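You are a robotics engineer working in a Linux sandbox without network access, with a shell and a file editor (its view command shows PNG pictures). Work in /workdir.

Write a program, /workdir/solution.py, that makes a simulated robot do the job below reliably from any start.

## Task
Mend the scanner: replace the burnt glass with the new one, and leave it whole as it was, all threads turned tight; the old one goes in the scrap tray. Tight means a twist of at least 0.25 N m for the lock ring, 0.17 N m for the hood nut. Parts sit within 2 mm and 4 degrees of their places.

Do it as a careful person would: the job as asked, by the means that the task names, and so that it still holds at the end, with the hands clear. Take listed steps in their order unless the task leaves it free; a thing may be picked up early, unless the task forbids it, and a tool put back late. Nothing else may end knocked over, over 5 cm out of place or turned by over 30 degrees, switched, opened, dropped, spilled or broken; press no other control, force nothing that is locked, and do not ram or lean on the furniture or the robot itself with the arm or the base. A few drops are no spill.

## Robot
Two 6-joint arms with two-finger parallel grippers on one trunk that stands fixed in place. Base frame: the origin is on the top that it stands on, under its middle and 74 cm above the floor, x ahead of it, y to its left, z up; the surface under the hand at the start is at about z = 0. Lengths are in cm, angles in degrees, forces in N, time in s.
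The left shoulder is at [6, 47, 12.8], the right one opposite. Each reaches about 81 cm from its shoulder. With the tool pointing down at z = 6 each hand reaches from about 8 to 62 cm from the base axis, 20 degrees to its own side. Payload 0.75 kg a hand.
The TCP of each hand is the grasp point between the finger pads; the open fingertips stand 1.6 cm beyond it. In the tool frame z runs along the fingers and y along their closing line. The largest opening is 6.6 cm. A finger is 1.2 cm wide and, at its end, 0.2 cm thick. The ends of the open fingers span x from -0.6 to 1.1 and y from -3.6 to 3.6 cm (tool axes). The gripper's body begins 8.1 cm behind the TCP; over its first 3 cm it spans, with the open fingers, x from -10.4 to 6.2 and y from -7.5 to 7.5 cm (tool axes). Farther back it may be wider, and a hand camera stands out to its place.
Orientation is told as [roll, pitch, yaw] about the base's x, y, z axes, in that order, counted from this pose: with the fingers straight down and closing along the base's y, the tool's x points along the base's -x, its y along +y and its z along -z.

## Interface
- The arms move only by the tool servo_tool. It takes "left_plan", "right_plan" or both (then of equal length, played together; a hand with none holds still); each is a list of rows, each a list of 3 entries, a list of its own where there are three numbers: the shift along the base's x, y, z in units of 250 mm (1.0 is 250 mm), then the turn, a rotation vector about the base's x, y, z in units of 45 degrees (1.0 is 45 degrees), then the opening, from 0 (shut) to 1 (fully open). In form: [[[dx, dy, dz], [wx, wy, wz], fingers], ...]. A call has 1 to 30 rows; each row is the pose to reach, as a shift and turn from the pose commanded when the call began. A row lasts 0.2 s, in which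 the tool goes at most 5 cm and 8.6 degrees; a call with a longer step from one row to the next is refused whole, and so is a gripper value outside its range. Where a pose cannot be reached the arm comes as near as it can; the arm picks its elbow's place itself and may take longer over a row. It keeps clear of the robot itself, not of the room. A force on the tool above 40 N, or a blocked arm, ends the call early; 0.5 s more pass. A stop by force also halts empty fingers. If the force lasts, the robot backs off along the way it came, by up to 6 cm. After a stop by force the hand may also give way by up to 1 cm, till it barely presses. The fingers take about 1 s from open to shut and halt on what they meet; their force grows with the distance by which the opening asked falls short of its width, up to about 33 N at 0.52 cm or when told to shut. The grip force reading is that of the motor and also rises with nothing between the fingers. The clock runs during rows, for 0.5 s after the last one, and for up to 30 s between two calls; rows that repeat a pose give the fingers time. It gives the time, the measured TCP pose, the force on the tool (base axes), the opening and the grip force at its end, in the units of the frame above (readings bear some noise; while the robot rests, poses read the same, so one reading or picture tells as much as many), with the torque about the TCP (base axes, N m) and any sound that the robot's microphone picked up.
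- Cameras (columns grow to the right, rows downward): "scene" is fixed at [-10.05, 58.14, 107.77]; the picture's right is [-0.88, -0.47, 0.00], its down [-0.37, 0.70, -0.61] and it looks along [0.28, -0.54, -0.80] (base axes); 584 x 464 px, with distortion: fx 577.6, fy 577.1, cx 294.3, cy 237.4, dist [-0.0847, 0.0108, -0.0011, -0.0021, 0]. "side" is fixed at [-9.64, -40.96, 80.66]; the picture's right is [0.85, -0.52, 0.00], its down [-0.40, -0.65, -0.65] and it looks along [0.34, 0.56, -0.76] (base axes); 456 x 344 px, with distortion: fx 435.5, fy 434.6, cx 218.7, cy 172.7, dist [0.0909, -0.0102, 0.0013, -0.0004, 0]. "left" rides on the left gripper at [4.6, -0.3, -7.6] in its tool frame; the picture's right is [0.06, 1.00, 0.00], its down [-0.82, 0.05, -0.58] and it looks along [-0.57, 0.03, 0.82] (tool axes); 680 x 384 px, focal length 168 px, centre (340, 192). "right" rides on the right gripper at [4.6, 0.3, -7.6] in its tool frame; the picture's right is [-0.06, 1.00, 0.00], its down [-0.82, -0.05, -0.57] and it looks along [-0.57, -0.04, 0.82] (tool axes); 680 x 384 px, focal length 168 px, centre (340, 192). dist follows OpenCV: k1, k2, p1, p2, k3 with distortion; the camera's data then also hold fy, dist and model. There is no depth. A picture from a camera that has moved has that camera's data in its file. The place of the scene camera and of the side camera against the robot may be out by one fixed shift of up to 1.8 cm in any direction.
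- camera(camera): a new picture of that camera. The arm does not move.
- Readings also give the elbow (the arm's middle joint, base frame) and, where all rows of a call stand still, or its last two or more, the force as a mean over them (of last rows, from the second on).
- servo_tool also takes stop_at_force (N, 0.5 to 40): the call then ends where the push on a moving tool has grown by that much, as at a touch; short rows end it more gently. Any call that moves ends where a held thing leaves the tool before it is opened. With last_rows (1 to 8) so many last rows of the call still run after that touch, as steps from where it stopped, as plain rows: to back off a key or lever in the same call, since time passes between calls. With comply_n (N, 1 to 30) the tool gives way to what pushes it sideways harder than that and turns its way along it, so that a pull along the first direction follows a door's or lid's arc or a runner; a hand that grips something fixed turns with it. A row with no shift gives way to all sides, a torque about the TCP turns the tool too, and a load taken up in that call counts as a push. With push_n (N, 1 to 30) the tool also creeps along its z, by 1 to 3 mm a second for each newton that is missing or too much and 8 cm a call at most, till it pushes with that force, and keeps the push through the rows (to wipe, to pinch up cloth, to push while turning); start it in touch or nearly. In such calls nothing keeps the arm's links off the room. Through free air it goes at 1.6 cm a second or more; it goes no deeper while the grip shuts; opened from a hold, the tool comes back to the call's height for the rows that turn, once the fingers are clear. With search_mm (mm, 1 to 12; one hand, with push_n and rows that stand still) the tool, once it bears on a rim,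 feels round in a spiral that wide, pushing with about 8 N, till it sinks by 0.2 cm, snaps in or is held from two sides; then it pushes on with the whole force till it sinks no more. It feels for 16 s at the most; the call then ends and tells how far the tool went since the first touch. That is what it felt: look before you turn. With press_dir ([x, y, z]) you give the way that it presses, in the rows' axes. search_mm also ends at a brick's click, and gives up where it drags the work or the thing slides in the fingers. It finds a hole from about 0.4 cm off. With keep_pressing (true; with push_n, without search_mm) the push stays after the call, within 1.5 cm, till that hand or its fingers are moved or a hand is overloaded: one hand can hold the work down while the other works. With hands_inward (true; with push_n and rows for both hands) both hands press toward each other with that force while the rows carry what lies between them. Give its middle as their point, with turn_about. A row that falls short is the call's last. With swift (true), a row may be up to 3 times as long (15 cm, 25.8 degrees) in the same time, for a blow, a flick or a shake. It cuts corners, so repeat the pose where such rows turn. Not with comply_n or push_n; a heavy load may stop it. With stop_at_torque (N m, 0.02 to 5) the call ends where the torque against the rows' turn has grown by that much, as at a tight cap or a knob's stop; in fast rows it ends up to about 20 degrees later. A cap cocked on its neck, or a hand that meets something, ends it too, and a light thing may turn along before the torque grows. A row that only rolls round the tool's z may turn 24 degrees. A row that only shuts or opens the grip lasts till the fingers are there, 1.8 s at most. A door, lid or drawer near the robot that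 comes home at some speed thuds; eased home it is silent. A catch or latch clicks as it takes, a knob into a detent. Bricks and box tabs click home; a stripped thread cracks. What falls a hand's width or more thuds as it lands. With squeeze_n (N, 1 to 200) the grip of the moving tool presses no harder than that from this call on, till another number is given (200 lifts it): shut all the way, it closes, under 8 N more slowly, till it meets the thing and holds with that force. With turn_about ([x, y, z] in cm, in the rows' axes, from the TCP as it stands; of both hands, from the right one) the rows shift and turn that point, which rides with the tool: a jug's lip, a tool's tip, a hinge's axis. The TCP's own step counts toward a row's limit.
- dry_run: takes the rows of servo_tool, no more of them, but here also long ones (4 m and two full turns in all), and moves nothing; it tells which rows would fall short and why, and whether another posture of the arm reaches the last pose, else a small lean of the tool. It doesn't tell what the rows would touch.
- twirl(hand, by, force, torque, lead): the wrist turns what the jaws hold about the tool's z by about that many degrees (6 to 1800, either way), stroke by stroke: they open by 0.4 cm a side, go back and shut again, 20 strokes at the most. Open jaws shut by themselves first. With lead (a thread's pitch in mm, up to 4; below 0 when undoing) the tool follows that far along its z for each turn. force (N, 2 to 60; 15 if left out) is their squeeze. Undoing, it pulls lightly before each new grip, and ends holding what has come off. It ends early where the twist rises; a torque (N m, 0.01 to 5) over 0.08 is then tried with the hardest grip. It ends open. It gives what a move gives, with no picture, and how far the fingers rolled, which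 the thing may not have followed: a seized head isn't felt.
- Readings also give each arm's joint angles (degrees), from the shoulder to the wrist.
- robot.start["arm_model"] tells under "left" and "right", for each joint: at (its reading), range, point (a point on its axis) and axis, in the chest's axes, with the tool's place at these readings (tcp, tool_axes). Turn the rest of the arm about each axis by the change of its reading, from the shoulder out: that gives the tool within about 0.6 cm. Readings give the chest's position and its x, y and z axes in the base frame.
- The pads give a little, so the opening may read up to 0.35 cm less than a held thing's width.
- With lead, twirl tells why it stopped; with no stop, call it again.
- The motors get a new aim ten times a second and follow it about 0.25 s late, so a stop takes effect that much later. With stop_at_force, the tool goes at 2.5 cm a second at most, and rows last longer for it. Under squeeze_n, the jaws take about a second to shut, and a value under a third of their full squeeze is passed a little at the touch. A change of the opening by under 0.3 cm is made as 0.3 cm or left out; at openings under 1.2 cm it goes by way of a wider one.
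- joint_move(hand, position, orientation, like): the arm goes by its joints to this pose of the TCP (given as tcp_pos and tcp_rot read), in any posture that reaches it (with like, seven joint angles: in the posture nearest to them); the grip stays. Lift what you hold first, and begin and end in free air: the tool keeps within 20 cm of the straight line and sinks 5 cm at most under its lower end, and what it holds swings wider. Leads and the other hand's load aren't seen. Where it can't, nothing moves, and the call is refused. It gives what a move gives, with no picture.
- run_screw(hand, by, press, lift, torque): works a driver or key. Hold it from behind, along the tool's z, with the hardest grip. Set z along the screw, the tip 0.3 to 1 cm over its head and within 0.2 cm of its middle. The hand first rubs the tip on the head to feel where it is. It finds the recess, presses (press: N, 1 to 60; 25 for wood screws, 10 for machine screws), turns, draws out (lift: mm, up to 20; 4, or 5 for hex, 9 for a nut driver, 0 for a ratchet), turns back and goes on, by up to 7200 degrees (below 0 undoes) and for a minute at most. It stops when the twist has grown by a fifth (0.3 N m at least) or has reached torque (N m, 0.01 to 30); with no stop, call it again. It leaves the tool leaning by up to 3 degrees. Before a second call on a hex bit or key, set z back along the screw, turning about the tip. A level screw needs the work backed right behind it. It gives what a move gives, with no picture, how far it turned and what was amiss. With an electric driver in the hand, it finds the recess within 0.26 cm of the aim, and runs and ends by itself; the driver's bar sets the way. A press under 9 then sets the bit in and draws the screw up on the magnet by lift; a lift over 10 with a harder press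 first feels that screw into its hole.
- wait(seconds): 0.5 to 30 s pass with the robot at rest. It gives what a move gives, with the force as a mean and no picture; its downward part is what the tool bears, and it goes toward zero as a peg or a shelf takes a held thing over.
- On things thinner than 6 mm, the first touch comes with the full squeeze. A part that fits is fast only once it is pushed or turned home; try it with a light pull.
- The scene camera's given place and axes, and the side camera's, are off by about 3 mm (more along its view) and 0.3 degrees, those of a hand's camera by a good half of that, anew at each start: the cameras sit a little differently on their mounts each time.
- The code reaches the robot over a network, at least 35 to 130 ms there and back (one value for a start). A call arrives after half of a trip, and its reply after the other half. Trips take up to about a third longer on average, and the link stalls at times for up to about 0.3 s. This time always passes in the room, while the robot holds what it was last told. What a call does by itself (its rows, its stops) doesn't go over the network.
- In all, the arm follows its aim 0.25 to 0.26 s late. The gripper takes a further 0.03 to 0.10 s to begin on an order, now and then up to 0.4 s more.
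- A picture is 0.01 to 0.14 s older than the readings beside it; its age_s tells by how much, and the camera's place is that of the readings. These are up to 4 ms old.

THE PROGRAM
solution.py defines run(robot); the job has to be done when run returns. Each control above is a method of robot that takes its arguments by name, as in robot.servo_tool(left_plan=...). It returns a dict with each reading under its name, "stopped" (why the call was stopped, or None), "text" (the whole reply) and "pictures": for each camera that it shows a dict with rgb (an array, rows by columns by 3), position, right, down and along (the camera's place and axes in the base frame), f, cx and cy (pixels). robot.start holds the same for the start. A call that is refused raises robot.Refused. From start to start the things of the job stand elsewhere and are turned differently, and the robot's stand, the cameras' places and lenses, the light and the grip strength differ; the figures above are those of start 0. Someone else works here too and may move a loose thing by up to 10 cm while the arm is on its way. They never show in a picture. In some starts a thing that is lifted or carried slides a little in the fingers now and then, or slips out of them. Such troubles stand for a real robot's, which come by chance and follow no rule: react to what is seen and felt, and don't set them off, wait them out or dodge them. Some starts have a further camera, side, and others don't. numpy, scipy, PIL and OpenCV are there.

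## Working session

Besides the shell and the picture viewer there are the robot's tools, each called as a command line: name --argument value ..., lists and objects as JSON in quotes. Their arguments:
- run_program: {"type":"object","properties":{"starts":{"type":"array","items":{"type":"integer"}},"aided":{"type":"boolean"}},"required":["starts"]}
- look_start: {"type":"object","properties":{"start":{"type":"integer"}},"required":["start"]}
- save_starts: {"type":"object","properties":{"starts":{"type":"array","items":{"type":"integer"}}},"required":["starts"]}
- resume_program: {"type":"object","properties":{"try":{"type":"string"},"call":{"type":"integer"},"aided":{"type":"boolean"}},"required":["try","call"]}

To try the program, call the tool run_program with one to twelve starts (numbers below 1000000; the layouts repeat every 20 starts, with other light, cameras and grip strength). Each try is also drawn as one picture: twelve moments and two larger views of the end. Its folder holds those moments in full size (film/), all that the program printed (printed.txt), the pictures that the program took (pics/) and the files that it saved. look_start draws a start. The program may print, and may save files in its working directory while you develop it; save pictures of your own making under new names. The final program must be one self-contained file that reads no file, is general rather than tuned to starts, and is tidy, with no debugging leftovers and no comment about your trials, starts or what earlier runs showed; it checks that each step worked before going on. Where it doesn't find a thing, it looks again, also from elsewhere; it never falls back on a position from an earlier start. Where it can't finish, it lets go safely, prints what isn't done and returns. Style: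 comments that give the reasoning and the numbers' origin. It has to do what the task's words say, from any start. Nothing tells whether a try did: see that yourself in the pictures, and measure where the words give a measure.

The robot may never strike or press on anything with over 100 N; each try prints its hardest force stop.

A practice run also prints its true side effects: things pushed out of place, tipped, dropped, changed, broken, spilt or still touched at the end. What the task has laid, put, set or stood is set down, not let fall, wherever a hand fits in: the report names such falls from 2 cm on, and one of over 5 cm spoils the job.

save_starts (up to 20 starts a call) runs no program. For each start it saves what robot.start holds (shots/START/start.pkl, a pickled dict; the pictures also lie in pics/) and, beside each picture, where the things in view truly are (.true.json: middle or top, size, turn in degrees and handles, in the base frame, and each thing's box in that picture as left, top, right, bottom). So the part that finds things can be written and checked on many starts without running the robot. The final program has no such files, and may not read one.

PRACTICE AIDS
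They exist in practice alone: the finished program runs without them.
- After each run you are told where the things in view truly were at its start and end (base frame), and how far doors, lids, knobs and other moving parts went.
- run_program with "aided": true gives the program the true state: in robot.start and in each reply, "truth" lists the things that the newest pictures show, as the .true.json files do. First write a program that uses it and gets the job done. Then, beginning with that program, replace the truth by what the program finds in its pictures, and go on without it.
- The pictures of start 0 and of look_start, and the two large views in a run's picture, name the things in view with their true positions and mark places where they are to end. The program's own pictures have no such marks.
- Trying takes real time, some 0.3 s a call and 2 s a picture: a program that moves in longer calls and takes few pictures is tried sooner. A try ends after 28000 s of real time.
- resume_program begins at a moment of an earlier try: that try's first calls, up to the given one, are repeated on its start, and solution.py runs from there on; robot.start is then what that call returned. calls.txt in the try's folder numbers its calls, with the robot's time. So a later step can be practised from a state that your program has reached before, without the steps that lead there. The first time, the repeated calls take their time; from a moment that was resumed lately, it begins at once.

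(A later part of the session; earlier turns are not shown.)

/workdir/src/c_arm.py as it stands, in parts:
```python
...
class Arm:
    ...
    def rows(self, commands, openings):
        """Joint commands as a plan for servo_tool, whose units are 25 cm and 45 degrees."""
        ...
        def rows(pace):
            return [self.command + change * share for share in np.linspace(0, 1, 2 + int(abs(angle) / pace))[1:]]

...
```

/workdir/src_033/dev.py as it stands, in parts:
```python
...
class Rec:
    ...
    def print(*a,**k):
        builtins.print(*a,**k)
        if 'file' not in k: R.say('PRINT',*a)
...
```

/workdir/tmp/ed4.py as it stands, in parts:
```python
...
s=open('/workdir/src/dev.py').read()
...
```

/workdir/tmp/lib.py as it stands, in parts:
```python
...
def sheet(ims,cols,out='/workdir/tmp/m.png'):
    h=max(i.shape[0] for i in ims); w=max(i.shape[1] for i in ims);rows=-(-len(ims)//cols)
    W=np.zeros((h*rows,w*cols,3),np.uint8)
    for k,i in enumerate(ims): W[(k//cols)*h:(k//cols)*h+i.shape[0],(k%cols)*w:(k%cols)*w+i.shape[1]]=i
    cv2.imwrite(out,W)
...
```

run_program --starts '[104,105,106,107,108,109,110,111,124,125,126,127]' --aided true

```text
start 104: the program ran to its end; ended at 1008 s after 569 calls; force stops 0; side effects: none; picture: runs/042_start104/film.png
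truly, at the start (base frame, cm): new glass middle [31.6, 24.2, 0.8], turned -156.0 degrees; seal ring middle [24.5, 0.0, 8.8], turned -90.0 degrees; air hood middle [24.5, 0.0, 9.4], turned -90.0 degrees; lock ring middle [24.5, 0.0, 8.3], turned -90.0 degrees; hood nut middle [24.5, 7.0, 8.0], turned -90.0 degrees; hood nut middle [24.5, -7.0, 8.0], turned -90.0 degrees; burnt glass middle [24.5, 0.0, 8.0], turned -90.0 degrees; scrap tray top [44.7, -24.7, 0.4], turned -120.0 degrees; leaflet middle [49.4, 9.5, 13.3], turned -100.0 degrees; scrap tray middle [44.7, -24.7, 1.3], turned -120.0 degrees
truly, at the end (base frame, cm): new glass middle [24.5, 0.0, 8.0], turned -156.0 degrees; air hood middle [24.6, 0.1, 9.4], turned -90.0 degrees; lock ring middle [24.5, 0.0, 8.3], turned -45.0 degrees; hood nut middle [24.5, 7.0, 8.0], turned 139.0 degrees; hood nut middle [24.5, -7.0, 8.0], turned -12.0 degrees; burnt glass middle [44.5, -24.8, 1.2], turned -105.0 degrees; scrap tray top [44.7, -24.7, 0.4], turned -120.0 degrees; scrap tray middle [44.7, -24.7, 1.3], turned -120.0 degrees; leaflet middle [49.4, 9.5, 13.3], turned -100.0 degrees

start 105: the program ran to its end; ended at 1061 s after 629 calls; force stops 0; side effects: none; picture: runs/042_start105/film.png
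truly, at the start (base frame, cm): new glass middle [11.0, 13.7, 0.8], turned -162.0 degrees; seal ring middle [14.5, 0.0, 8.8], turned -90.0 degrees; air hood middle [14.5, 0.0, 9.4], turned -90.0 degrees; lock ring middle [14.5, 0.0, 8.3], turned -90.0 degrees; hood nut middle [14.5, 7.0, 8.0], turned -90.0 degrees; hood nut middle [14.5, -7.0, 8.0], turned -90.0 degrees; burnt glass middle [14.5, 0.0, 8.0], turned -90.0 degrees; scrap tray top [35.0, -25.0, 0.4], turned -86.0 degrees; leaflet middle [38.9, 16.8, 13.3], turned -101.0 degrees; scrap tray middle [35.0, -25.0, 1.3], turned -86.0 degrees
truly, at the end (base frame, cm): new glass middle [14.5, 0.0, 8.0], turned -145.0 degrees; seal ring middle [14.5, 0.0, 8.8], turned -129.0 degrees; air hood middle [14.6, 0.1, 9.4], turned -90.0 degrees; lock ring middle [14.5, 0.0, 8.3], turned -80.0 degrees; hood nut middle [14.5, 7.0, 8.0], turned -167.0 degrees; hood nut middle [14.5, -7.0, 8.0], turned -48.0 degrees; burnt glass middle [35.2, -25.1, 1.2], turned -91.0 degrees; scrap tray top [35.0, -25.0, 0.4], turned -86.0 degrees; leaflet middle [38.9, 16.8, 13.3], turned -101.0 degrees; scrap tray middle [35.0, -25.0, 1.3], turned -86.0 degrees

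start 106: the program ran to its end; ended at 1045 s after 577 calls; force stops 0; side effects: none; picture: runs/042_start106/film.png
truly, at the start (base frame, cm): new glass middle [11.8, 22.7, 0.8], turned -103.0 degrees; seal ring middle [29.5, 10.0, 8.8], turned -90.0 degrees; air hood middle [29.5, 10.0, 9.4], turned -90.0 degrees; lock ring middle [29.5, 10.0, 8.3], turned -90.0 degrees; hood nut middle [29.5, 17.0, 8.0], turned -90.0 degrees; hood nut middle [29.5, 3.0, 8.0], turned -90.0 degrees; burnt glass middle [29.5, 10.0, 8.0], turned -90.0 degrees; scrap tray top [31.3, -20.1, 0.4], turned -111.0 degrees; leaflet middle [53.4, 23.9, 13.3], turned -71.0 degrees; scrap tray middle [31.3, -20.1, 1.3], turned -111.0 degrees
truly, at the end (base frame, cm): new glass middle [29.6, 10.0, 8.0], turned -43.0 degrees; air hood middle [29.5, 10.1, 9.4], turned -90.0 degrees; lock ring middle [29.5, 10.0, 8.3], turned 38.0 degrees; hood nut middle [29.5, 17.0, 8.0], turned 115.0 degrees; hood nut middle [29.5, 3.0, 8.0], turned 173.0 degrees; burnt glass middle [31.4, -20.2, 1.2], turned -166.0 degrees; scrap tray top [31.3, -20.1, 0.4], turned -111.0 degrees; leaflet middle [53.4, 23.9, 13.3], turned -71.0 degrees; scrap tray middle [31.3, -20.1, 1.3], turned -111.0 degrees

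start 107: the program ran to its end; ended at 1070 s after 608 calls; force stops 0; side effects: none; picture: runs/042_start107/film.png
truly, at the start (base frame, cm): new glass middle [20.5, 9.0, 0.8], turned -71.0 degrees; seal ring middle [29.5, 5.0, 8.8], turned -90.0 degrees; air hood middle [29.5, 5.0, 9.4], turned -90.0 degrees; lock ring middle [29.5, 5.0, 8.3], turned -90.0 degrees; hood nut middle [29.5, 12.0, 8.0], turned -90.0 degrees; hood nut middle [29.5, -2.0, 8.0], turned -90.0 degrees; burnt glass middle [29.5, 5.0, 8.0], turned -90.0 degrees; scrap tray top [29.6, -16.6, 0.4], turned -148.0 degrees; scrap tray middle [29.6, -16.6, 1.3], turned -148.0 degrees; leaflet middle [54.4, 18.2, 13.3], turned -91.0 degrees
truly, at the end (base frame, cm): new glass middle [29.5, 5.1, 8.0], turned 61.0 degrees; seal ring middle [29.5, 5.1, 8.8], turned -105.0 degrees; air hood middle [29.6, 5.1, 9.4], turned -90.0 degrees; lock ring middle [29.5, 5.0, 8.3], turned 8.0 degrees; hood nut middle [29.5, 12.0, 8.0], turned -52.0 degrees; hood nut middle [29.5, -2.0, 8.0], turned 137.0 degrees; burnt glass middle [29.7, -16.6, 1.2], turned 165.0 degrees; scrap tray top [29.6, -16.6, 0.4], turned -148.0 degrees; leaflet middle [54.4, 18.2, 13.3], turned -91.0 degrees; scrap tray middle [29.6, -16.6, 1.3], turned -148.0 degrees

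start 108: the program ran to its end; ended at 427 s after 312 calls; force stops 0; side effects: none; picture: runs/042_start108/film.png
truly, at the start (base frame, cm): new glass middle [21.2, 16.2, 0.8], turned 74.0 degrees; seal ring middle [19.5, 0.0, 8.8], turned -90.0 degrees; air hood middle [19.5, 0.0, 9.4], turned -90.0 degrees; lock ring middle [19.5, 0.0, 8.3], turned -90.0 degrees; hood nut middle [19.5, 7.0, 8.0], turned -90.0 degrees; hood nut middle [19.5, -7.0, 8.0], turned -90.0 degrees; burnt glass middle [19.5, 0.0, 8.0], turned -90.0 degrees; scrap tray top [19.9, -31.1, 0.4], turned -78.0 degrees; leaflet middle [45.0, 1.1, 13.3], turned -81.0 degrees; scrap tray middle [19.9, -31.1, 1.3], turned -78.0 degrees
truly, at the end (base frame, cm): new glass middle [21.2, 16.2, 0.8], turned 74.0 degrees; seal ring middle [19.5, 0.0, 8.8], turned -90.0 degrees; air hood middle [19.5, 0.0, 9.4], turned -90.0 degrees; lock ring middle [19.5, 0.0, 8.3], turned -90.0 degrees; hood nut middle [13.5, 17.6, 1.4], turned -144.0 degrees; hood nut middle [19.5, -7.0, 8.0], turned -90.0 degrees; burnt glass middle [19.5, 0.0, 8.0], turned -90.0 degrees; scrap tray top [19.9, -31.1, 0.4], turned -78.0 degrees; scrap tray middle [19.9, -31.1, 1.3], turned -78.0 degrees
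Setback: the right camera does not make out the scanner
Setback: the right camera does not make out the scanner
Setback: the right camera does not make out the scanner
Setback: the right camera does not make out the scanner
Setback: the right camera does not make out the scanner
Setback: the right camera does not make out the scanner
Setback: the right camera does not make out the scanner
Setback: the right camera does not make out the scanner
STOPPED take off the hood nut

start 109: the program ran to its end; ended at 1055 s after 630 calls; force stops 0; side effects: none; picture: runs/042_start109/film.png
truly, at the start (base frame, cm): new glass middle [13.0, 32.7, 0.8], turned 48.0 degrees; air hood middle [14.5, 5.0, 9.4], turned -90.0 degrees; lock ring middle [14.5, 5.0, 8.3], turned -90.0 degrees; hood nut middle [14.5, 12.0, 8.0], turned -90.0 degrees; hood nut middle [14.5, -2.0, 8.0], turned -90.0 degrees; burnt glass middle [14.5, 5.0, 8.0], turned -90.0 degrees; scrap tray top [25.9, -21.2, 0.4], turned -92.0 degrees; leaflet middle [43.0, 20.2, 13.3], turned -87.0 degrees; scrap tray middle [25.9, -21.2, 1.3], turned -92.0 degrees
truly, at the end (base frame, cm): new glass middle [14.5, 5.1, 8.0], turned 64.0 degrees; air hood middle [14.5, 5.0, 9.4], turned -90.0 degrees; lock ring middle [14.5, 5.0, 8.3], turned -15.0 degrees; hood nut middle [14.5, 12.0, 8.0], turned -11.0 degrees; hood nut middle [14.5, -2.0, 8.0], turned -109.0 degrees; burnt glass middle [25.7, -21.2, 1.2], turned -75.0 degrees; scrap tray top [25.9, -21.2, 0.4], turned -92.0 degrees; leaflet middle [43.0, 20.2, 13.3], turned -87.0 degrees; scrap tray middle [25.9, -21.2, 1.3], turned -92.0 degrees
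Setback: the hood stands elsewhere than expected

start 110: the program ran to its end; ended at 1078 s after 668 calls; force stops 0; side effects: none; picture: runs/042_start110/film.png
truly, at the start (base frame, cm): new glass middle [0.9, 19.3, 0.8], turned -155.0 degrees; air hood middle [14.5, 10.0, 9.4], turned -90.0 degrees; lock ring middle [14.5, 10.0, 8.3], turned -90.0 degrees; hood nut middle [14.5, 17.0, 8.0], turned -90.0 degrees; hood nut middle [14.5, 3.0, 8.0], turned -90.0 degrees; burnt glass middle [14.5, 10.0, 8.0], turned -90.0 degrees; scrap tray top [29.4, -18.3, 0.4], turned -104.0 degrees; leaflet middle [39.5, 13.8, 13.3], turned -94.0 degrees; scrap tray middle [29.4, -18.3, 1.3], turned -104.0 degrees
truly, at the end (base frame, cm): new glass middle [14.5, 10.0, 8.0], turned -95.0 degrees; air hood middle [14.4, 10.1, 9.4], turned -90.0 degrees; lock ring middle [14.5, 10.0, 8.3], turned -68.0 degrees; hood nut middle [14.5, 17.0, 8.0], turned 141.0 degrees; hood nut middle [14.5, 3.0, 8.0], turned 161.0 degrees; burnt glass middle [29.2, -18.1, 1.2], turned -164.0 degrees; scrap tray top [29.4, -18.2, 0.4], turned -104.0 degrees; leaflet middle [39.5, 13.8, 13.3], turned -94.0 degrees; scrap tray middle [29.4, -18.2, 1.3], turned -104.0 degrees

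start 111: the program ran to its end; ended at 1110 s after 685 calls; force stops 0; side effects: none; picture: runs/042_start111/film.png
truly, at the start (base frame, cm): new glass middle [14.8, 26.6, 0.8], turned -142.0 degrees; air hood middle [14.5, 10.0, 9.4], turned -90.0 degrees; lock ring middle [14.5, 10.0, 8.3], turned -90.0 degrees; hood nut middle [14.5, 17.0, 8.0], turned -90.0 degrees; hood nut middle [14.5, 3.0, 8.0], turned -90.0 degrees; burnt glass middle [14.5, 10.0, 8.0], turned -90.0 degrees; scrap tray top [29.9, -21.3, 0.4], turned -110.0 degrees; leaflet middle [38.7, 15.7, 13.3], turned -101.0 degrees; scrap tray middle [29.9, -21.3, 1.3], turned -110.0 degrees
truly, at the end (base frame, cm): new glass middle [14.5, 10.0, 8.0], turned -113.0 degrees; air hood middle [14.6, 10.1, 9.4], turned -90.0 degrees; lock ring middle [14.5, 10.0, 8.3], turned -53.0 degrees; hood nut middle [14.5, 17.0, 8.0], turned 153.0 degrees; hood nut middle [14.5, 3.0, 8.0], turned -33.0 degrees; burnt glass middle [29.7, -21.4, 1.2], turned -150.0 degrees; scrap tray top [29.9, -21.3, 0.4], turned -110.0 degrees; leaflet middle [38.7, 15.7, 13.3], turned -101.0 degrees; scrap tray middle [29.9, -21.3, 1.3], turned -110.0 degrees
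Setback: the seal ring is not where it was

start 124: the program ran to its end; ended at 1084 s after 640 calls; force stops 0; side effects: none; picture: runs/042_start124/film.png
truly, at the start (base frame, cm): new glass middle [31.6, 24.2, 0.8], turned -156.0 degrees; seal ring middle [24.5, 0.0, 8.8], turned -90.0 degrees; air hood middle [24.5, 0.0, 9.4], turned -90.0 degrees; lock ring middle [24.5, 0.0, 8.3], turned -90.0 degrees; hood nut middle [24.5, 7.0, 8.0], turned -90.0 degrees; hood nut middle [24.5, -7.0, 8.0], turned -90.0 degrees; burnt glass middle [24.5, 0.0, 8.0], turned -90.0 degrees; scrap tray top [44.7, -24.7, 0.4], turned -120.0 degrees; leaflet middle [49.4, 9.5, 13.3], turned -100.0 degrees; scrap tray middle [44.7, -24.7, 1.3], turned -120.0 degrees
truly, at the end (base frame, cm): new glass middle [24.4, 0.0, 8.0], turned -157.0 degrees; seal ring middle [24.4, 0.0, 8.8], turned 60.0 degrees; air hood middle [24.5, 0.1, 9.4], turned -90.0 degrees; lock ring middle [24.5, 0.0, 8.3], turned -52.0 degrees; hood nut middle [24.5, 7.0, 8.0], turned 70.0 degrees; hood nut middle [24.5, -7.0, 8.0], turned -13.0 degrees; burnt glass middle [44.9, -24.7, 1.2], turned -104.0 degrees; scrap tray top [44.7, -24.7, 0.4], turned -120.0 degrees; scrap tray middle [44.7, -24.7, 1.3], turned -120.0 degrees; leaflet middle [49.4, 9.5, 13.3], turned -100.0 degrees

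start 125: the program ran to its end; ended at 1139 s after 672 calls; force stops 0; side effects: none; picture: runs/042_start125/film.png
truly, at the start (base frame, cm): new glass middle [11.0, 13.7, 0.8], turned -162.0 degrees; seal ring middle [14.5, 0.0, 8.8], turned -90.0 degrees; air hood middle [14.5, 0.0, 9.4], turned -90.0 degrees; lock ring middle [14.5, 0.0, 8.3], turned -90.0 degrees; hood nut middle [14.5, 7.0, 8.0], turned -90.0 degrees; hood nut middle [14.5, -7.0, 8.0], turned -90.0 degrees; burnt glass middle [14.5, 0.0, 8.0], turned -90.0 degrees; scrap tray top [35.0, -25.0, 0.4], turned -86.0 degrees; leaflet middle [38.9, 16.8, 13.3], turned -101.0 degrees; scrap tray middle [35.0, -25.0, 1.3], turned -86.0 degrees
truly, at the end (base frame, cm): new glass middle [14.5, 0.0, 8.0], turned -117.0 degrees; seal ring middle [14.5, -0.1, 8.8], turned -107.0 degrees; air hood middle [14.4, 0.1, 9.4], turned -90.0 degrees; lock ring middle [14.5, 0.0, 8.3], turned -127.0 degrees; hood nut middle [14.5, 7.0, 8.0], turned 155.0 degrees; hood nut middle [14.5, -7.0, 8.0], turned -42.0 degrees; burnt glass middle [35.2, -24.8, 1.2], turned -105.0 degrees; scrap tray top [35.0, -25.0, 0.4], turned -86.0 degrees; leaflet middle [38.9, 16.8, 13.3], turned -101.0 degrees; scrap tray middle [35.0, -25.0, 1.3], turned -86.0 degrees
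Setback: the hood is not where it was

start 126: the program ran to its end; ended at 1046 s after 609 calls; force stops 0; side effects: none; picture: runs/042_start126/film.png
truly, at the start (base frame, cm): new glass middle [11.8, 22.7, 0.8], turned -103.0 degrees; seal ring middle [29.5, 10.0, 8.8], turned -90.0 degrees; air hood middle [29.5, 10.0, 9.4], turned -90.0 degrees; lock ring middle [29.5, 10.0, 8.3], turned -90.0 degrees; hood nut middle [29.5, 17.0, 8.0], turned -90.0 degrees; hood nut middle [29.5, 3.0, 8.0], turned -90.0 degrees; burnt glass middle [29.5, 10.0, 8.0], turned -90.0 degrees; scrap tray top [31.3, -20.1, 0.4], turned -111.0 degrees; scrap tray middle [31.3, -20.1, 1.3], turned -111.0 degrees; leaflet middle [53.4, 23.9, 13.3], turned -71.0 degrees
truly, at the end (base frame, cm): new glass middle [29.4, 10.0, 8.0], turned -42.0 degrees; seal ring middle [29.4, 10.0, 8.8], turned -90.0 degrees; air hood middle [29.5, 10.0, 9.4], turned -90.0 degrees; lock ring middle [29.5, 10.0, 8.3], turned -165.0 degrees; hood nut middle [29.5, 17.0, 8.0], turned 119.0 degrees; hood nut middle [29.5, 3.0, 8.0], turned -178.0 degrees; burnt glass middle [31.3, -19.9, 1.2], turned -151.0 degrees; scrap tray top [31.3, -20.1, 0.4], turned -111.0 degrees; leaflet middle [53.4, 23.9, 13.3], turned -71.0 degrees; scrap tray middle [31.3, -20.1, 1.3], turned -111.0 degrees

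start 127: the program ran to its end; ended at 1019 s after 583 calls; force stops 0; side effects: none; picture: runs/042_start127/film.png
truly, at the start (base frame, cm): new glass middle [20.5, 9.0, 0.8], turned -71.0 degrees; seal ring middle [29.5, 5.0, 8.8], turned -90.0 degrees; air hood middle [29.5, 5.0, 9.4], turned -90.0 degrees; lock ring middle [29.5, 5.0, 8.3], turned -90.0 degrees; hood nut middle [29.5, 12.0, 8.0], turned -90.0 degrees; hood nut middle [29.5, -2.0, 8.0], turned -90.0 degrees; burnt glass middle [29.5, 5.0, 8.0], turned -90.0 degrees; scrap tray top [29.6, -16.6, 0.4], turned -148.0 degrees; scrap tray middle [29.6, -16.6, 1.3], turned -148.0 degrees; leaflet middle [54.4, 18.2, 13.3], turned -91.0 degrees
truly, at the end (base frame, cm): new glass middle [29.5, 5.0, 8.0], turned -116.0 degrees; air hood middle [29.5, 5.1, 9.4], turned -90.0 degrees; lock ring middle [29.5, 5.0, 8.3], turned 5.0 degrees; hood nut middle [29.5, 12.0, 8.0], turned -63.0 degrees; hood nut middle [29.5, -2.0, 8.0], turned 141.0 degrees; burnt glass middle [29.8, -16.7, 1.2], turned -30.0 degrees; scrap tray top [29.6, -16.6, 0.4], turned -148.0 degrees; leaflet middle [54.4, 18.2, 13.3], turned -91.0 degrees; scrap tray middle [29.6, -16.6, 1.3], turned -148.0 degrees
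```

```bash
cd /workdir; sed -n '1,12p;52,85p' runs/042_start108/log.txt | cut -c1-220; ls runs/042_start108/pics | tr '\n' ' ' | cut -c1-1500; cat src/b_view.py
```

```text
0  ===== 0 find the scanner, the tray and the new glass t=0.0 real=0
5  travel l [33.53 42.18 30.88] [  0.1  -0.4 -11.1] F [ 2.8 -0.4  2.2] T -0.06 w 6.59
6  travel r [ 33.45 -42.1   31.24] [-0.1 -0.6 10.3] F [2.7 1.3 2.1] T 0.03 w 6.59
7  spot scanner 0.95 [18.   -0.25  0.  ] 0 
7  spot leaflet 0.89 [34.  -0.5  0. ] 10 
7  spot scrap tray 1.0 [ 18.75 -30.75   0.  ] -78 TRUE [ 19.9 -31.1   1.3] tilt 0 yaw -78.0
7  spot new glass 1.0 [19.75 16.    0.  ] 0 TRUE [21.2 16.2  0.8] tilt 0 yaw 74.0
9  ===== 1 take off the hood nut t=14.5 real=13
10  take_bearings l t=14.5 real=13
13   travel l [17.72  4.79 17.49] [  0.2   0.9 -44.1] F [-0.7  2.7 -1.3] T -0.01 w 6.59
17   travel l [17.96  4.75 17.04] [   0.     0.3 -135.1] F [-1.7  2.4 -1. ] T 0.05 w 6.59
18   see 4 l [17.89  4.4  17.05] [   0.5   -1.  -135.2] F [-1.7  2.4 -1. ] T 0.05 w 6.59 [18.56 -0.77  0.88] [ 0.33 -0.1   0.18  1.84  1.95 -0.93]
93    see 0 l [11.85 16.99  5.41] [  0.2   0.6 -44.7] F [-0.3  0.  -1.6] T 0.01 w 3.84 [17.95 -0.82  1.89] [ 0.19 -0.04  0.34  3.19  2.05 -0.23]
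93    behold [11.95 16.96 -0.17] 0.0 -131.3 rel [-5.41 17.97 -0.17] TRUE [13.5 17.6  1.4] tilt 0 yaw -144.0
93  ===== 2 take off the hood nut t=153.1 real=131
95  travel l [34.55 42.33 30.92] [ 0.3  0.7 -9.8] F [-3.3  0.4 -2.7] T 0.04 w 3.84
95  take_bearings r t=158.8 real=135
99   travel r [18.28 -6.01 17.23] [  0.9   0.5 136.7] F [-1.  -3.9 -1.5] T -0.04 w 6.59
103   travel r [18.16 -5.82 17.15] [ 0.2 -0.1 46.9] F [-0.7 -0.4  0.7] T 0.04 w 6.59
107   travel r [18.1  -7.57 17.25] [-0.  -0.2 91.7] F [0.5 4.4 0.2] T -0.03 w 6.59
111   travel r [18.19 -4.48 18.79] [  0.3   0.2 161.7] F [-0.7 -3.6 -1.4] T 0.0 w 6.59
116   travel r [18.04 -4.18 18.97] [-0.1  0.1 21.8] F [-0.1 -0.3  0.5] T 0.09 w 6.59
119   travel r [18.16 -8.45 20.17] [ -0.3  -0.3 111.9] F [1.7 4.  0.9] T -0.04 w 6.59
120  PRINT Setback: the right camera does not make out the scanner
122  TRUTH [('new glass', [21.2, 16.2, 0.8], 0), ('seal ring', [19.5, 0.0, 8.8], 0), ('air hood', [19.5, 0.0, 9.4], 0), ('lock ring', [19.5, 0.0, 8.3], 0), ('hood nut', [13.5, 17.6, 1.4], 0), ('hood nut', [19.5, -7.0, 8.
122   recover l t=194.6 real=171
122   recover r t=194.6 real=171
123  take_bearings r t=194.6 real=171
126   travel r [18.18 -5.86 17.86] [  0.5   0.1 137. ] F [-1.  -3.3 -1.5] T -0.02 w 6.59
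130   travel r [18.06 -5.66 17.02] [ 0.1 -0.3 47.1] F [0.  0.  1.7] T 0.05 w 6.59
134   travel r [18.22 -7.81 17.13] [-0.  -0.1 92. ] F [-0.1  3.   0.1] T -0.03 w 6.59
138   travel r [18.03 -4.51 18.85] [  0.2   0.1 161.6] F [-1.2 -3.7 -1.4] T 0.0 w 6.59
143   travel r [18.11 -4.06 18.89] [-0.1  0.2 22.1] F [-0.6 -2.9 -1.7] T 0.09 w 6.59
146   travel r [18.06 -8.39 20.22] [ -0.2  -0.3 111.9] F [ 0.7  2.4 -0.3] T -0.02 w 6.59
147  PRINT Setback: the right camera does not make out the scanner
149  TRUTH [('new glass', [21.2, 16.2, 0.8], 0), ('seal ring', [19.5, 0.0, 8.8], 0), ('air hood', [19.5, 0.0, 9.4], 0), ('lock ring', [19.5, 0.0, 8.3], 0), ('hood nut', [13.5, 17.6, 1.4], 0), ('hood nut', [19.5, -7.0, 8.
149   recover l t=226.7 real=202
149   recover r t=226.7 real=202
150  take_bearings r t=226.7 real=202
153   travel r [18.24 -5.86 17.78] [  0.2   0.2 136.8] F [-1.2 -3.9 -0.8] T -0.02 w 6.59
157   travel r [18.05 -5.72 16.96] [ 0.1  0.  47.1] F [1.1 1.1 1.5] T 0.01 w 6.59
161   travel r [18.16 -7.79 17.2 ] [-0.  -0.3 91.9] F [-0.1  4.7  0.7] T -0.06 w 6.59
165   travel r [18.18 -4.36 18.83] [  0.4   0.1 161.5] F [-1.4 -4.6 -1.1] T 0.0 w 6.59
170   travel r [18.04 -4.3  19.37] [ 0.4 -0.3 22. ] F [ 0.7 -1.1 -1.7] T 0.01 w 6.59
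173   travel r [18.13 -8.37 20.08] [ -0.3  -0.3 112.1] F [1.  4.7 1.3] T -0.01 w 6.59
174  PRINT Setback: the right camera does not make out the scanner
000_left.json 000_left.png 000_right.json 000_right.png 000_scene.json 000_scene.png 000_side.json 000_side.png 001_left.json 001_left.png 003_right.json 003_right.png 009_scene.json 009_scene.png 010_scene.json 010_scene.png 011_side.json 011_side.png 017_left.json 017_left.png 022_left.json 022_left.png 027_left.json 027_left.png 095_left.json 095_left.png 103_left.json 103_left.png 115_left.json 115_left.png 123_right.json 123_right.png 128_right.json 128_right.png 132_right.json 132_right.png 136_right.json 136_right.png 142_right.json 142_right.png 145_right.json 145_right.png 146_scene.json 146_scene.png 147_scene.json 147_scene.png 152_right.json 152_right.png 156_right.json 156_right.png 161_right.json 161_right.png 165_right.json 165_right.png 171_right.json 171_right.png 174_right.json 174_right.png 175_scene.json 175_scene.png 176_scene.json 176_scene.png 181_right.json 181_right.png 185_right.json 185_right.png 189_right.json 189_right.png 194_right.json 194_right.png 199_right.json 199_right.png 203_right.json 203_right.png 204_scene.json 204_scene.png 205_scene.json 205_scene.png 210_right.json 210_right.png 214_right.json 214_right.png 218_right.json 218_right.png 223_right.json 223_right.png 228_right.json 228_right.png 231_right.json 231_right.png 232_scene.json 232_scene.png 233_scene.json 233_scene.png 238_right.json 238_right.png 242_right.json 242_right.png 246_right.json 246_right.png 251_right.json 251_right.png 256_right.json 256_right.png 259_right.js


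# ---------------------------------------------------------------------------------------- Pictures

# Middle and half width of each colour's hue.  Brass mirrors the green table, so its range is wide.
HUES = {"brass": (52.0, 27.0), "red": (5.0, 20.0), "blue": (214.0, 20.0)}


def paint(rgb, colour):
    """How much each pixel looks like a colour, from 0 to 1.

    Brightness counts only against the table's, since the light differs.  The 8 keeps the grain
    of dark pixels from passing for colour."""
    rgb = np.ascontiguousarray(rgb, np.float32)
    hue, saturation, value = np.moveaxis(cv2.cvtColor(rgb, cv2.COLOR_RGB2HSV), -1, 0)
    if colour in HUES:
        middle, width = HUES[colour]
        vivid = ramp(saturation * value / (value + 8), 0.28, 0.45)
        return ramp(np.abs(wrap(hue - middle)), width + 6, width - 6) * vivid
    # The table's green exceeds its red and blue by a fifth; the light's cast is under a twentieth.
    green = (rgb[..., 1] - (rgb[..., 0] + rgb[..., 2]) / 2) / (value + 8)
    table = ramp(green, 0.07, 0.13) * ramp(np.abs(hue - 120), 60, 45)
    if colour == "table":
        return table
    light = np.median(value[table > 0.9]) if (table > 0.9).any() else np.median(value)
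    if colour == "black":
        return ramp(value / light, 0.62, 0.42) * ramp(green, 0.16, 0.10)
    if colour == "paper":
        return ramp(value / light, 1.05, 1.3) * ramp(green, 0.13, 0.07) * ramp(saturation, 0.35, 0.25)
    return ramp(green, 0.13, 0.07) * ramp(saturation, 0.35, 0.22) * ramp(value / light, 0.5, 0.75)   # silver


class View:
    """A picture and the pose of its camera (columns of `axes`: right, down, along)."""

    def __init__(self, picture, position=None, axes=None):
        self.rgb = picture["rgb"].astype(np.float32)
        self.position = np.array(picture["position"]) if position is None else position
        self.axes = np.array([picture[k] for k in ("right", "down", "along")]).T if axes is None else axes
        self.focal = np.array([picture["f"], picture.get("fy", picture["f"])])
        self.centre = np.array([picture["cx"], picture["cy"]]) - 0.5   # pixel middles are whole numbers
        self.dist = picture.get("dist")
        self.hidden = np.zeros(self.rgb.shape[:2], np.uint8)           # what the fingers and their load cover
        self.colours = {}

    def project(self, points):
        """The pixels at which points show, through the lens's distortion if it has any."""
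        local = (points - self.position) @ self.axes
        xy = local[..., :2] / np.maximum(local[..., 2:], 1e-3)
        if self.dist is not None:
            k1, k2, p1, p2, k3 = self.dist
            x, y = np.moveaxis(np.clip(xy, -1.2, 1.2), -1, 0)          # the lens model holds in the picture only
            r2 = x * x + y * y
            gain = 1 + r2 * (k1 + r2 * (k2 + r2 * k3))
            xy = np.stack([x * gain + 2 * p1 * x * y + p2 * (r2 + 2 * x * x),
                           y * gain + p1 * (r2 + 2 * y * y) + 2 * p2 * x * y], -1)
        return xy * self.focal + self.centre

    def outward(self, points, tangents):
        """Pixels of points on an outline, and the unit normals to the left of their tangents."""
        pixels = self.project(points)
        along = self.project(points + 0.01 * tangents) - pixels
        along /= np.linalg.norm(along, axis=-1, keepdims=True)
        return pixels, np.stack([along[..., 1], -along[..., 0]], -1)

    def cover(self, mask, points):
        """Mark the convex outline of some points in a mask."""
        pixels = np.clip(self.project(points), -4000, 4000)
        return cv2.fillConvexPoly(mask, cv2.convexHull(np.round(pixels).astype(np.int32)), 1)

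    def paint(self, colour):
        if colour not in self.colours:
            self.colours[colour] = paint(self.rgb, colour)
        return self.colours[colour]


def sample(image, pixels, outside=None):
    """Image values at fractional pixels; the last axis of the result is the channel."""
    flat = pixels.reshape(-1, pixels.shape[-2], 2).astype(np.float32)
    border = cv2.BORDER_REPLICATE if outside is None else cv2.BORDER_CONSTANT
    values = cv2.remap(image, flat, None, cv2.INTER_LINEAR, borderMode=border, borderValue=(outside or 0,) * 4)
    return values.reshape(*pixels.shape[:-1], -1)


STEP = 0.25                                   # profiles across an edge are read every quarter pixel


def profiles(image, pixels, normals, reach):
    """Offsets within reach, and the image one pixel inside and outside of each."""
    offsets = np.arange(-reach - 1, reach + 1 + STEP / 2, STEP)
    values = sample(image, pixels[:, None] + normals[:, None] * offsets[:, None])
    span = int(1 / STEP)
    return offsets[span:-span], values[:, :-2 * span], values[:, 2 * span:]


def dark_edge(view, pixels, normals, reach):
    """Offsets, the colour step at each, and how well it fits the border of something black."""
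    offsets, inner, outer = profiles(view.rgb, pixels, normals, reach)
    step = np.linalg.norm(outer - inner, axis=2) * (outer.max(2) > inner.max(2))
    return offsets, step, np.minimum(step / (inner.max(2) + 25), 0.8)


def peaks(offsets, step, guess):
    """Middle and height of the step that lies within a pixel of each guess."""
    near = np.abs(offsets - guess[:, None]) <= 1.0
    top = (step * near).argmax(1)
    height = step[np.arange(len(step)), top]
    weight = np.clip(step - 0.6 * height[:, None], 0, None) * (np.abs(offsets - offsets[top][:, None]) <= 1.5)
    return (weight * offsets).sum(1) / (weight.sum(1) + 1e-9), height


def straight_edge(view, pixels, normals, reach):
    """How far the two ends of a straight dark edge lie from the predicted pixels, and its weight; or None."""
    offsets, step, fit = dark_edge(view, pixels, normals, reach + 2)
    place = np.linalg.norm(pixels - pixels[0], axis=1)
    mix = np.c_[1 - place / place[-1], place / place[-1]]
    # Try all lines in reach, so that glints and clutter at single points count for little.
    ends = np.arange(-reach, reach + 0.01, 0.5)
    lines = np.stack(np.meshgrid(ends, ends), -1).reshape(-1, 2)
    lines = lines[np.abs(lines[:, 0] - lines[:, 1]) <= 1 + 0.15 * place[-1]]
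    index = np.round((lines @ mix.T - offsets[0]) / STEP).astype(int)
    score = fit[np.arange(len(fit)), index].mean(1) * (1 - 0.15 * (lines ** 2).mean(1) / reach ** 2)
    line = lines[score.argmax()]
    # Refine the best one by the points that are sharp (a step of 20 grey levels) and within a third of a pixel.
    found, height = peaks(offsets, step, mix @ line)
    for _ in range(4):
        weight = np.minimum(height / 20, 1) ** 2 / (1 + ((found - mix @ line) / 0.35) ** 2)
        line = np.linalg.solve(mix.T @ (mix * weight[:, None]) + 1e-3 * np.eye(2),
                               mix.T @ (found * weight) + 1e-3 * line)
    if weight.mean() < 0.35 or score.max() < 0.12:
        return None
    return line, weight.sum()


# Outline of a finger in the tool frame, with y counted from its pad: the two corners of the tip,
# then a point farther back on the camera's side and on the far side.  Measured in the hand's own pictures.
FINGER = np.array([[0.883, 0.026, 1.642], [-0.119, 0.006, 1.590], [1.569, 1.871, -2.0], [-2.125, 0.560, -4.0]])


def finger_outline(side, width):
    return (FINGER + [0, width / 2, 0]) * [1, side, 1]


def camera_mount(picture, hand, width):
    """Place and axes of a hand camera in the tool frame, or None if the fingers do not show.

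    The camera sits up to 3 mm off its place on the data sheet, so that is fitted to the
    outline of the fingers.  Its turn is off by 0.2 degrees only, and is left as given."""
    s = 1 if hand == "left" else -1
    axes = Rotation.from_matrix(np.array([[s * 0.0597, 0.9982, 0.0002], [-0.8166, s * 0.0488, -0.5751],
                                          [-0.5741, s * 0.0343, 0.8181]]).T).as_matrix()
    drawn = np.array([4.647, -s * 0.283, -7.594])
    view = View(picture, drawn.copy(), axes)
    edges = []
    for side in (-1, 1):
        near, far, back, far_back = finger_outline(side, width)
        for a, b, first, last in ((near, far, 0.2, 0.8), (back, near, 0.4, 0.93), (far, far_back, 0.05, 0.8)):
            edges.append((a + np.linspace(first, last, 14)[:, None] * (b - a), side * (a - b)))
    for reach in (8, 4, 2):
        # Least squares: the data sheet is good to 0.15 cm, the end of an edge to 0.3 pixels.
        rows, wanted = list(np.eye(3) / 0.15), list((drawn - view.position) / 0.15)
        for points, tangent in edges:
            pixels, normals = view.outward(points, tangent)
            edge = straight_edge(view, pixels, normals, reach)
            for end, offset in zip((0, -1), edge[0] if edge else ()):
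                moved = view.project(points[end] - 1e-3 * np.eye(3)) - pixels[end]
                rows.append(moved @ normals[end] / 1e-3 / 0.3)
                wanted.append(offset / 0.3)
        rows, wanted, weight = np.array(rows), np.array(wanted), np.ones(len(rows))
        for _ in range(5):
            shift = np.linalg.lstsq(rows * weight[:, None], wanted * weight, rcond=None)[0]
            weight[3:] = 1 / np.sqrt(1 + (rows @ shift - wanted)[3:] ** 2)
        view.position = view.position + shift
    return (view.position, axes) if weight[3:].sum() > 6 else None     # half of the twelve ends agree


def finger_mask(picture, mount, width):
    """The part of a hand's picture that its fingers cover: all below their upper outlines."""
    view = View(picture, *mount)
    for side in (-1, 1):
        near, far, back, far_back = view.project(finger_outline(side, width))
        knuckle = near + 2.2 * (back - near)
        outline = [far + 4 * (far_back - far), far, near, knuckle, knuckle + [side * 60, -8],
                   knuckle + [side * 600, 20], knuckle + [side * 600, 900]]
        cv2.fillPoly(view.hidden, [np.round(outline).astype(np.int32)], 1)
    return view.hidden
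```

```bash
cd /workdir/tmp; python3 - <<'E'
from lib import *
d='/workdir/runs/042_start108/pics/'
sheet([cv2.imread(d+f+'.png') for f in ('003_right','022_left','123_right','128_right','132_right','136_right')],2)
E
```

```text
(no output)
```

View /workdir/tmp/m.png

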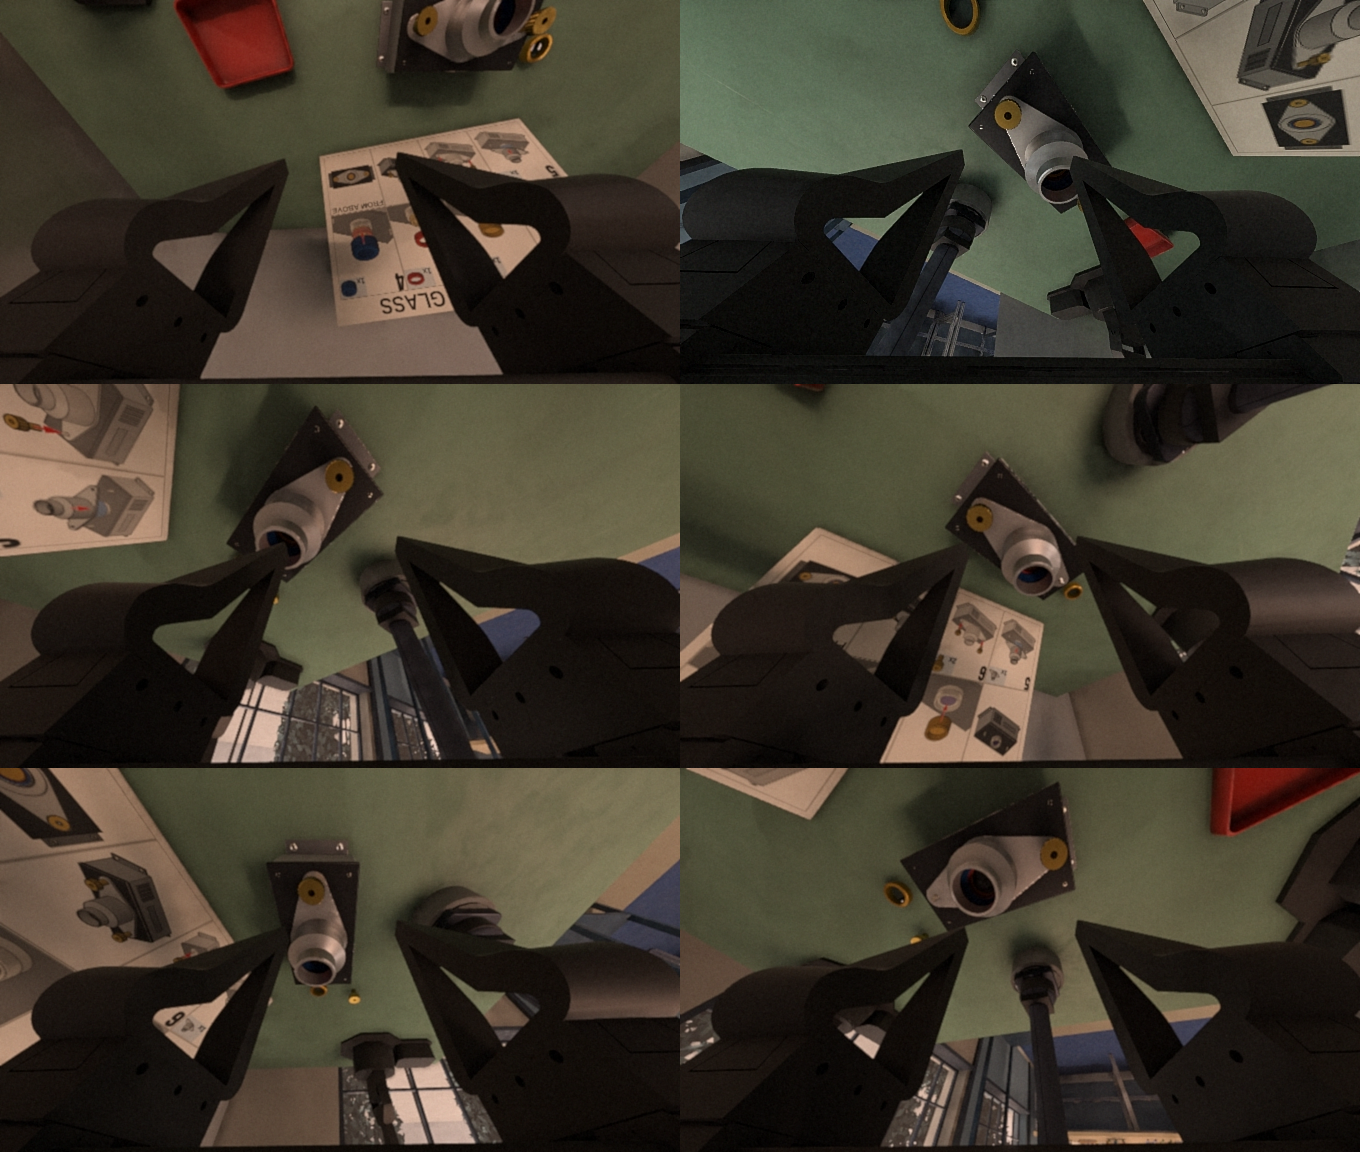

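```bash
cd /workdir/tmp; cat > cast.py <<'E'
from lib import *
import re,os
seen={};rows=[]
for d in sorted(glob.glob('/workdir/runs/*_start*/pics'))+sorted(glob.glob('/workdir/shots/*/pics')):
    k=int(re.findall(r'(\d+)/pics',d)[0])
    if k in seen: continue
    fs=[f for f in glob.glob(d+'/000_*.png')]
    if not fs: continue
    seen[k]=d
    for f in fs:
        im=cv2.imread(f)[...,::-1].astype(np.float32);s=cv2.resize(im,None,fx=1/8,fy=1/8,interpolation=cv2.INTER_AREA).reshape(-1,3)
        g=(s[:,1]-(s[:,0]+s[:,2])/2)/(s.max(1)+8);m=np.median(s[g>np.percentile(g,85)],0)
        rows.append((k,f.split('_')[-1][:-4],m,f))
pickle.dump(rows,open('cast.pkl','wb'))
print(len(seen))
for cam in('scene','side','left','right'):
    R=[r for r in rows if r[1]==cam];M=np.array([r[2] for r in R]);w=np.log(M[:,0]/M[:,2]);g=np.log(M[:,1]/np.sqrt(M[:,0]*M[:,2]))
    print(cam,len(R),'warm',np.percentile(w,[0,5,25,50,75,95,100]),'green',np.percentile(g,[0,5,50,95,100]),'val',np.percentile(M[:,1],[0,5,50,95,100]))
    o=np.argsort(w);print('   ',[(R[i][0],round(float(w[i]),2)) for i in [*o[:5],*o[-6:]]])
E
python3 cast.py
```

```text
110
scene 110 warm [-0.4  -0.09  0.    0.05  0.09  0.16  0.2 ] green [0.16 0.19 0.22 0.24 0.29] val [ 51.31  56.4   68.27  83.38 101.59]
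    [(77, -0.4), (51, -0.19), (99, -0.15), (111, -0.12), (2, -0.1), (121, 0.16), (42, 0.16), (114, 0.18), (102, 0.19), (92, 0.2), (78, 0.2)]
side 110 warm [-0.16 -0.06  0.02  0.04  0.09  0.15  0.19] green [0.16 0.19 0.21 0.24 0.24] val [49.86 59.39 72.77 89.48 98.73]
    [(51, -0.16), (28, -0.08), (117, -0.07), (99, -0.07), (77, -0.06), (17, 0.15), (61, 0.16), (101, 0.16), (7, 0.17), (103, 0.17), (100, 0.19)]
left 110 warm [-0.1  -0.06 -0.01  0.03  0.08  0.13  0.3 ] green [0.15 0.19 0.21 0.23 0.25] val [ 58.73  66.49  80.17  99.94 116.69]
    [(87, -0.1), (17, -0.09), (28, -0.07), (77, -0.06), (96, -0.06), (70, 0.13), (66, 0.13), (82, 0.13), (37, 0.14), (7, 0.14), (16, 0.3)]
right 110 warm [-0.26 -0.06  0.    0.03  0.09  0.15  0.36] green [0.17 0.19 0.21 0.23 0.25] val [ 65.38  73.66  90.05 110.07 123.3 ]
    [(93, -0.26), (73, -0.19), (106, -0.17), (43, -0.15), (1, -0.14), (82, 0.15), (37, 0.15), (81, 0.19), (17, 0.22), (64, 0.25), (108, 0.36)]
```

```bash
cd /workdir/tmp; cat > cast2.py <<'E'
from lib import *
for run in ('042_start108','041_start93','030_start77','042_start106','041_start98','042_start111','041_start92','042_start125'):
    for cam in('left','right'):
        R=[]
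        for f in sorted(glob.glob(f'/workdir/runs/{run}/pics/*_{cam}.png')):
            im=cv2.imread(f)[...,::-1].astype(np.float32);s=cv2.resize(im,None,fx=1/8,fy=1/8,interpolation=cv2.INTER_AREA).reshape(-1,3)
            g=(s[:,1]-(s[:,0]+s[:,2])/2)/(s.max(1)+8);m=np.median(s[g>np.percentile(g,85)],0)
            R.append([np.log(m[0]/m[2]),np.log(m[1]/np.sqrt(m[0]*m[2]))])
        R=np.array(R)
        if len(R): print(run,cam,len(R),'first',R[0],'warm',np.percentile(R[:,0],[0,10,50,90,100]),'green',np.percentile(R[:,1],[0,10,50,90,100]))
E
python3 cast2.py; ls /workdir/runs | grep -E "start(77|16|64|51|93)$"; ls /workdir/runs/041_start93/pics | wc -l; ls /workdir/runs/041_start93 | grep -c png
```

```text
042_start108 left 8 first [0.08 0.22] warm [0.08 0.08 0.08 0.09 0.1 ] green [0.21 0.21 0.21 0.22 0.22]
042_start108 right 50 first [0.36 0.17] warm [0.34 0.34 0.35 0.36 0.37] green [0.16 0.17 0.17 0.18 0.18]
041_start93 left 55 first [-0.01  0.19] warm [-0.03 -0.01  0.    0.01  0.01] green [0.17 0.18 0.18 0.19 0.2 ]
041_start93 right 22 first [-0.26  0.23] warm [-0.28 -0.27 -0.27 -0.26 -0.25] green [0.21 0.23 0.23 0.24 0.24]
030_start77 left 79 first [-0.06  0.23] warm [-0.08 -0.07 -0.06 -0.05 -0.04] green [0.22 0.22 0.23 0.23 0.24]
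030_start77 right 9 first [0.   0.21] warm [-0.01 -0.01 -0.    0.    0.  ] green [0.2  0.2  0.21 0.21 0.21]
042_start106 left 69 first [-0.03  0.2 ] warm [-0.04 -0.04 -0.03 -0.02 -0.01] green [0.19 0.19 0.2  0.2  0.21]
042_start106 right 10 first [-0.17  0.2 ] warm [-0.18 -0.18 -0.17 -0.16 -0.16] green [0.2  0.2  0.2  0.21 0.21]
041_start98 left 74 first [-0.05  0.21] warm [-0.06 -0.05 -0.05 -0.04 -0.03] green [0.17 0.18 0.2  0.21 0.22]
041_start98 right 20 first [0.02 0.21] warm [-0.    0.    0.01  0.02  0.03] green [0.19 0.21 0.22 0.22 0.22]
042_start111 left 74 first [-0.04  0.21] warm [-0.05 -0.04 -0.03 -0.03 -0.02] green [0.19 0.2  0.21 0.21 0.22]
042_start111 right 10 first [-0.03  0.21] warm [-0.05 -0.05 -0.04 -0.03 -0.03] green [0.21 0.21 0.22 0.22 0.23]
041_start92 left 85 first [0.11 0.22] warm [0.06 0.1  0.11 0.11 0.12] green [0.21 0.21 0.21 0.22 0.23]
041_start92 right 11 first [0.11 0.19] warm [0.1  0.1  0.1  0.11 0.11] green [0.19 0.19 0.2  0.2  0.21]
042_start125 left 60 first [0.05 0.21] warm [0.04 0.04 0.05 0.06 0.07] green [0.19 0.2  0.21 0.21 0.21]
042_start125 right 19 first [0.07 0.21] warm [0.06 0.06 0.07 0.07 0.08] green [0.19 0.21 0.21 0.21 0.22]
025_start16
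027_start64
030_start77
041_start93
164
72
```

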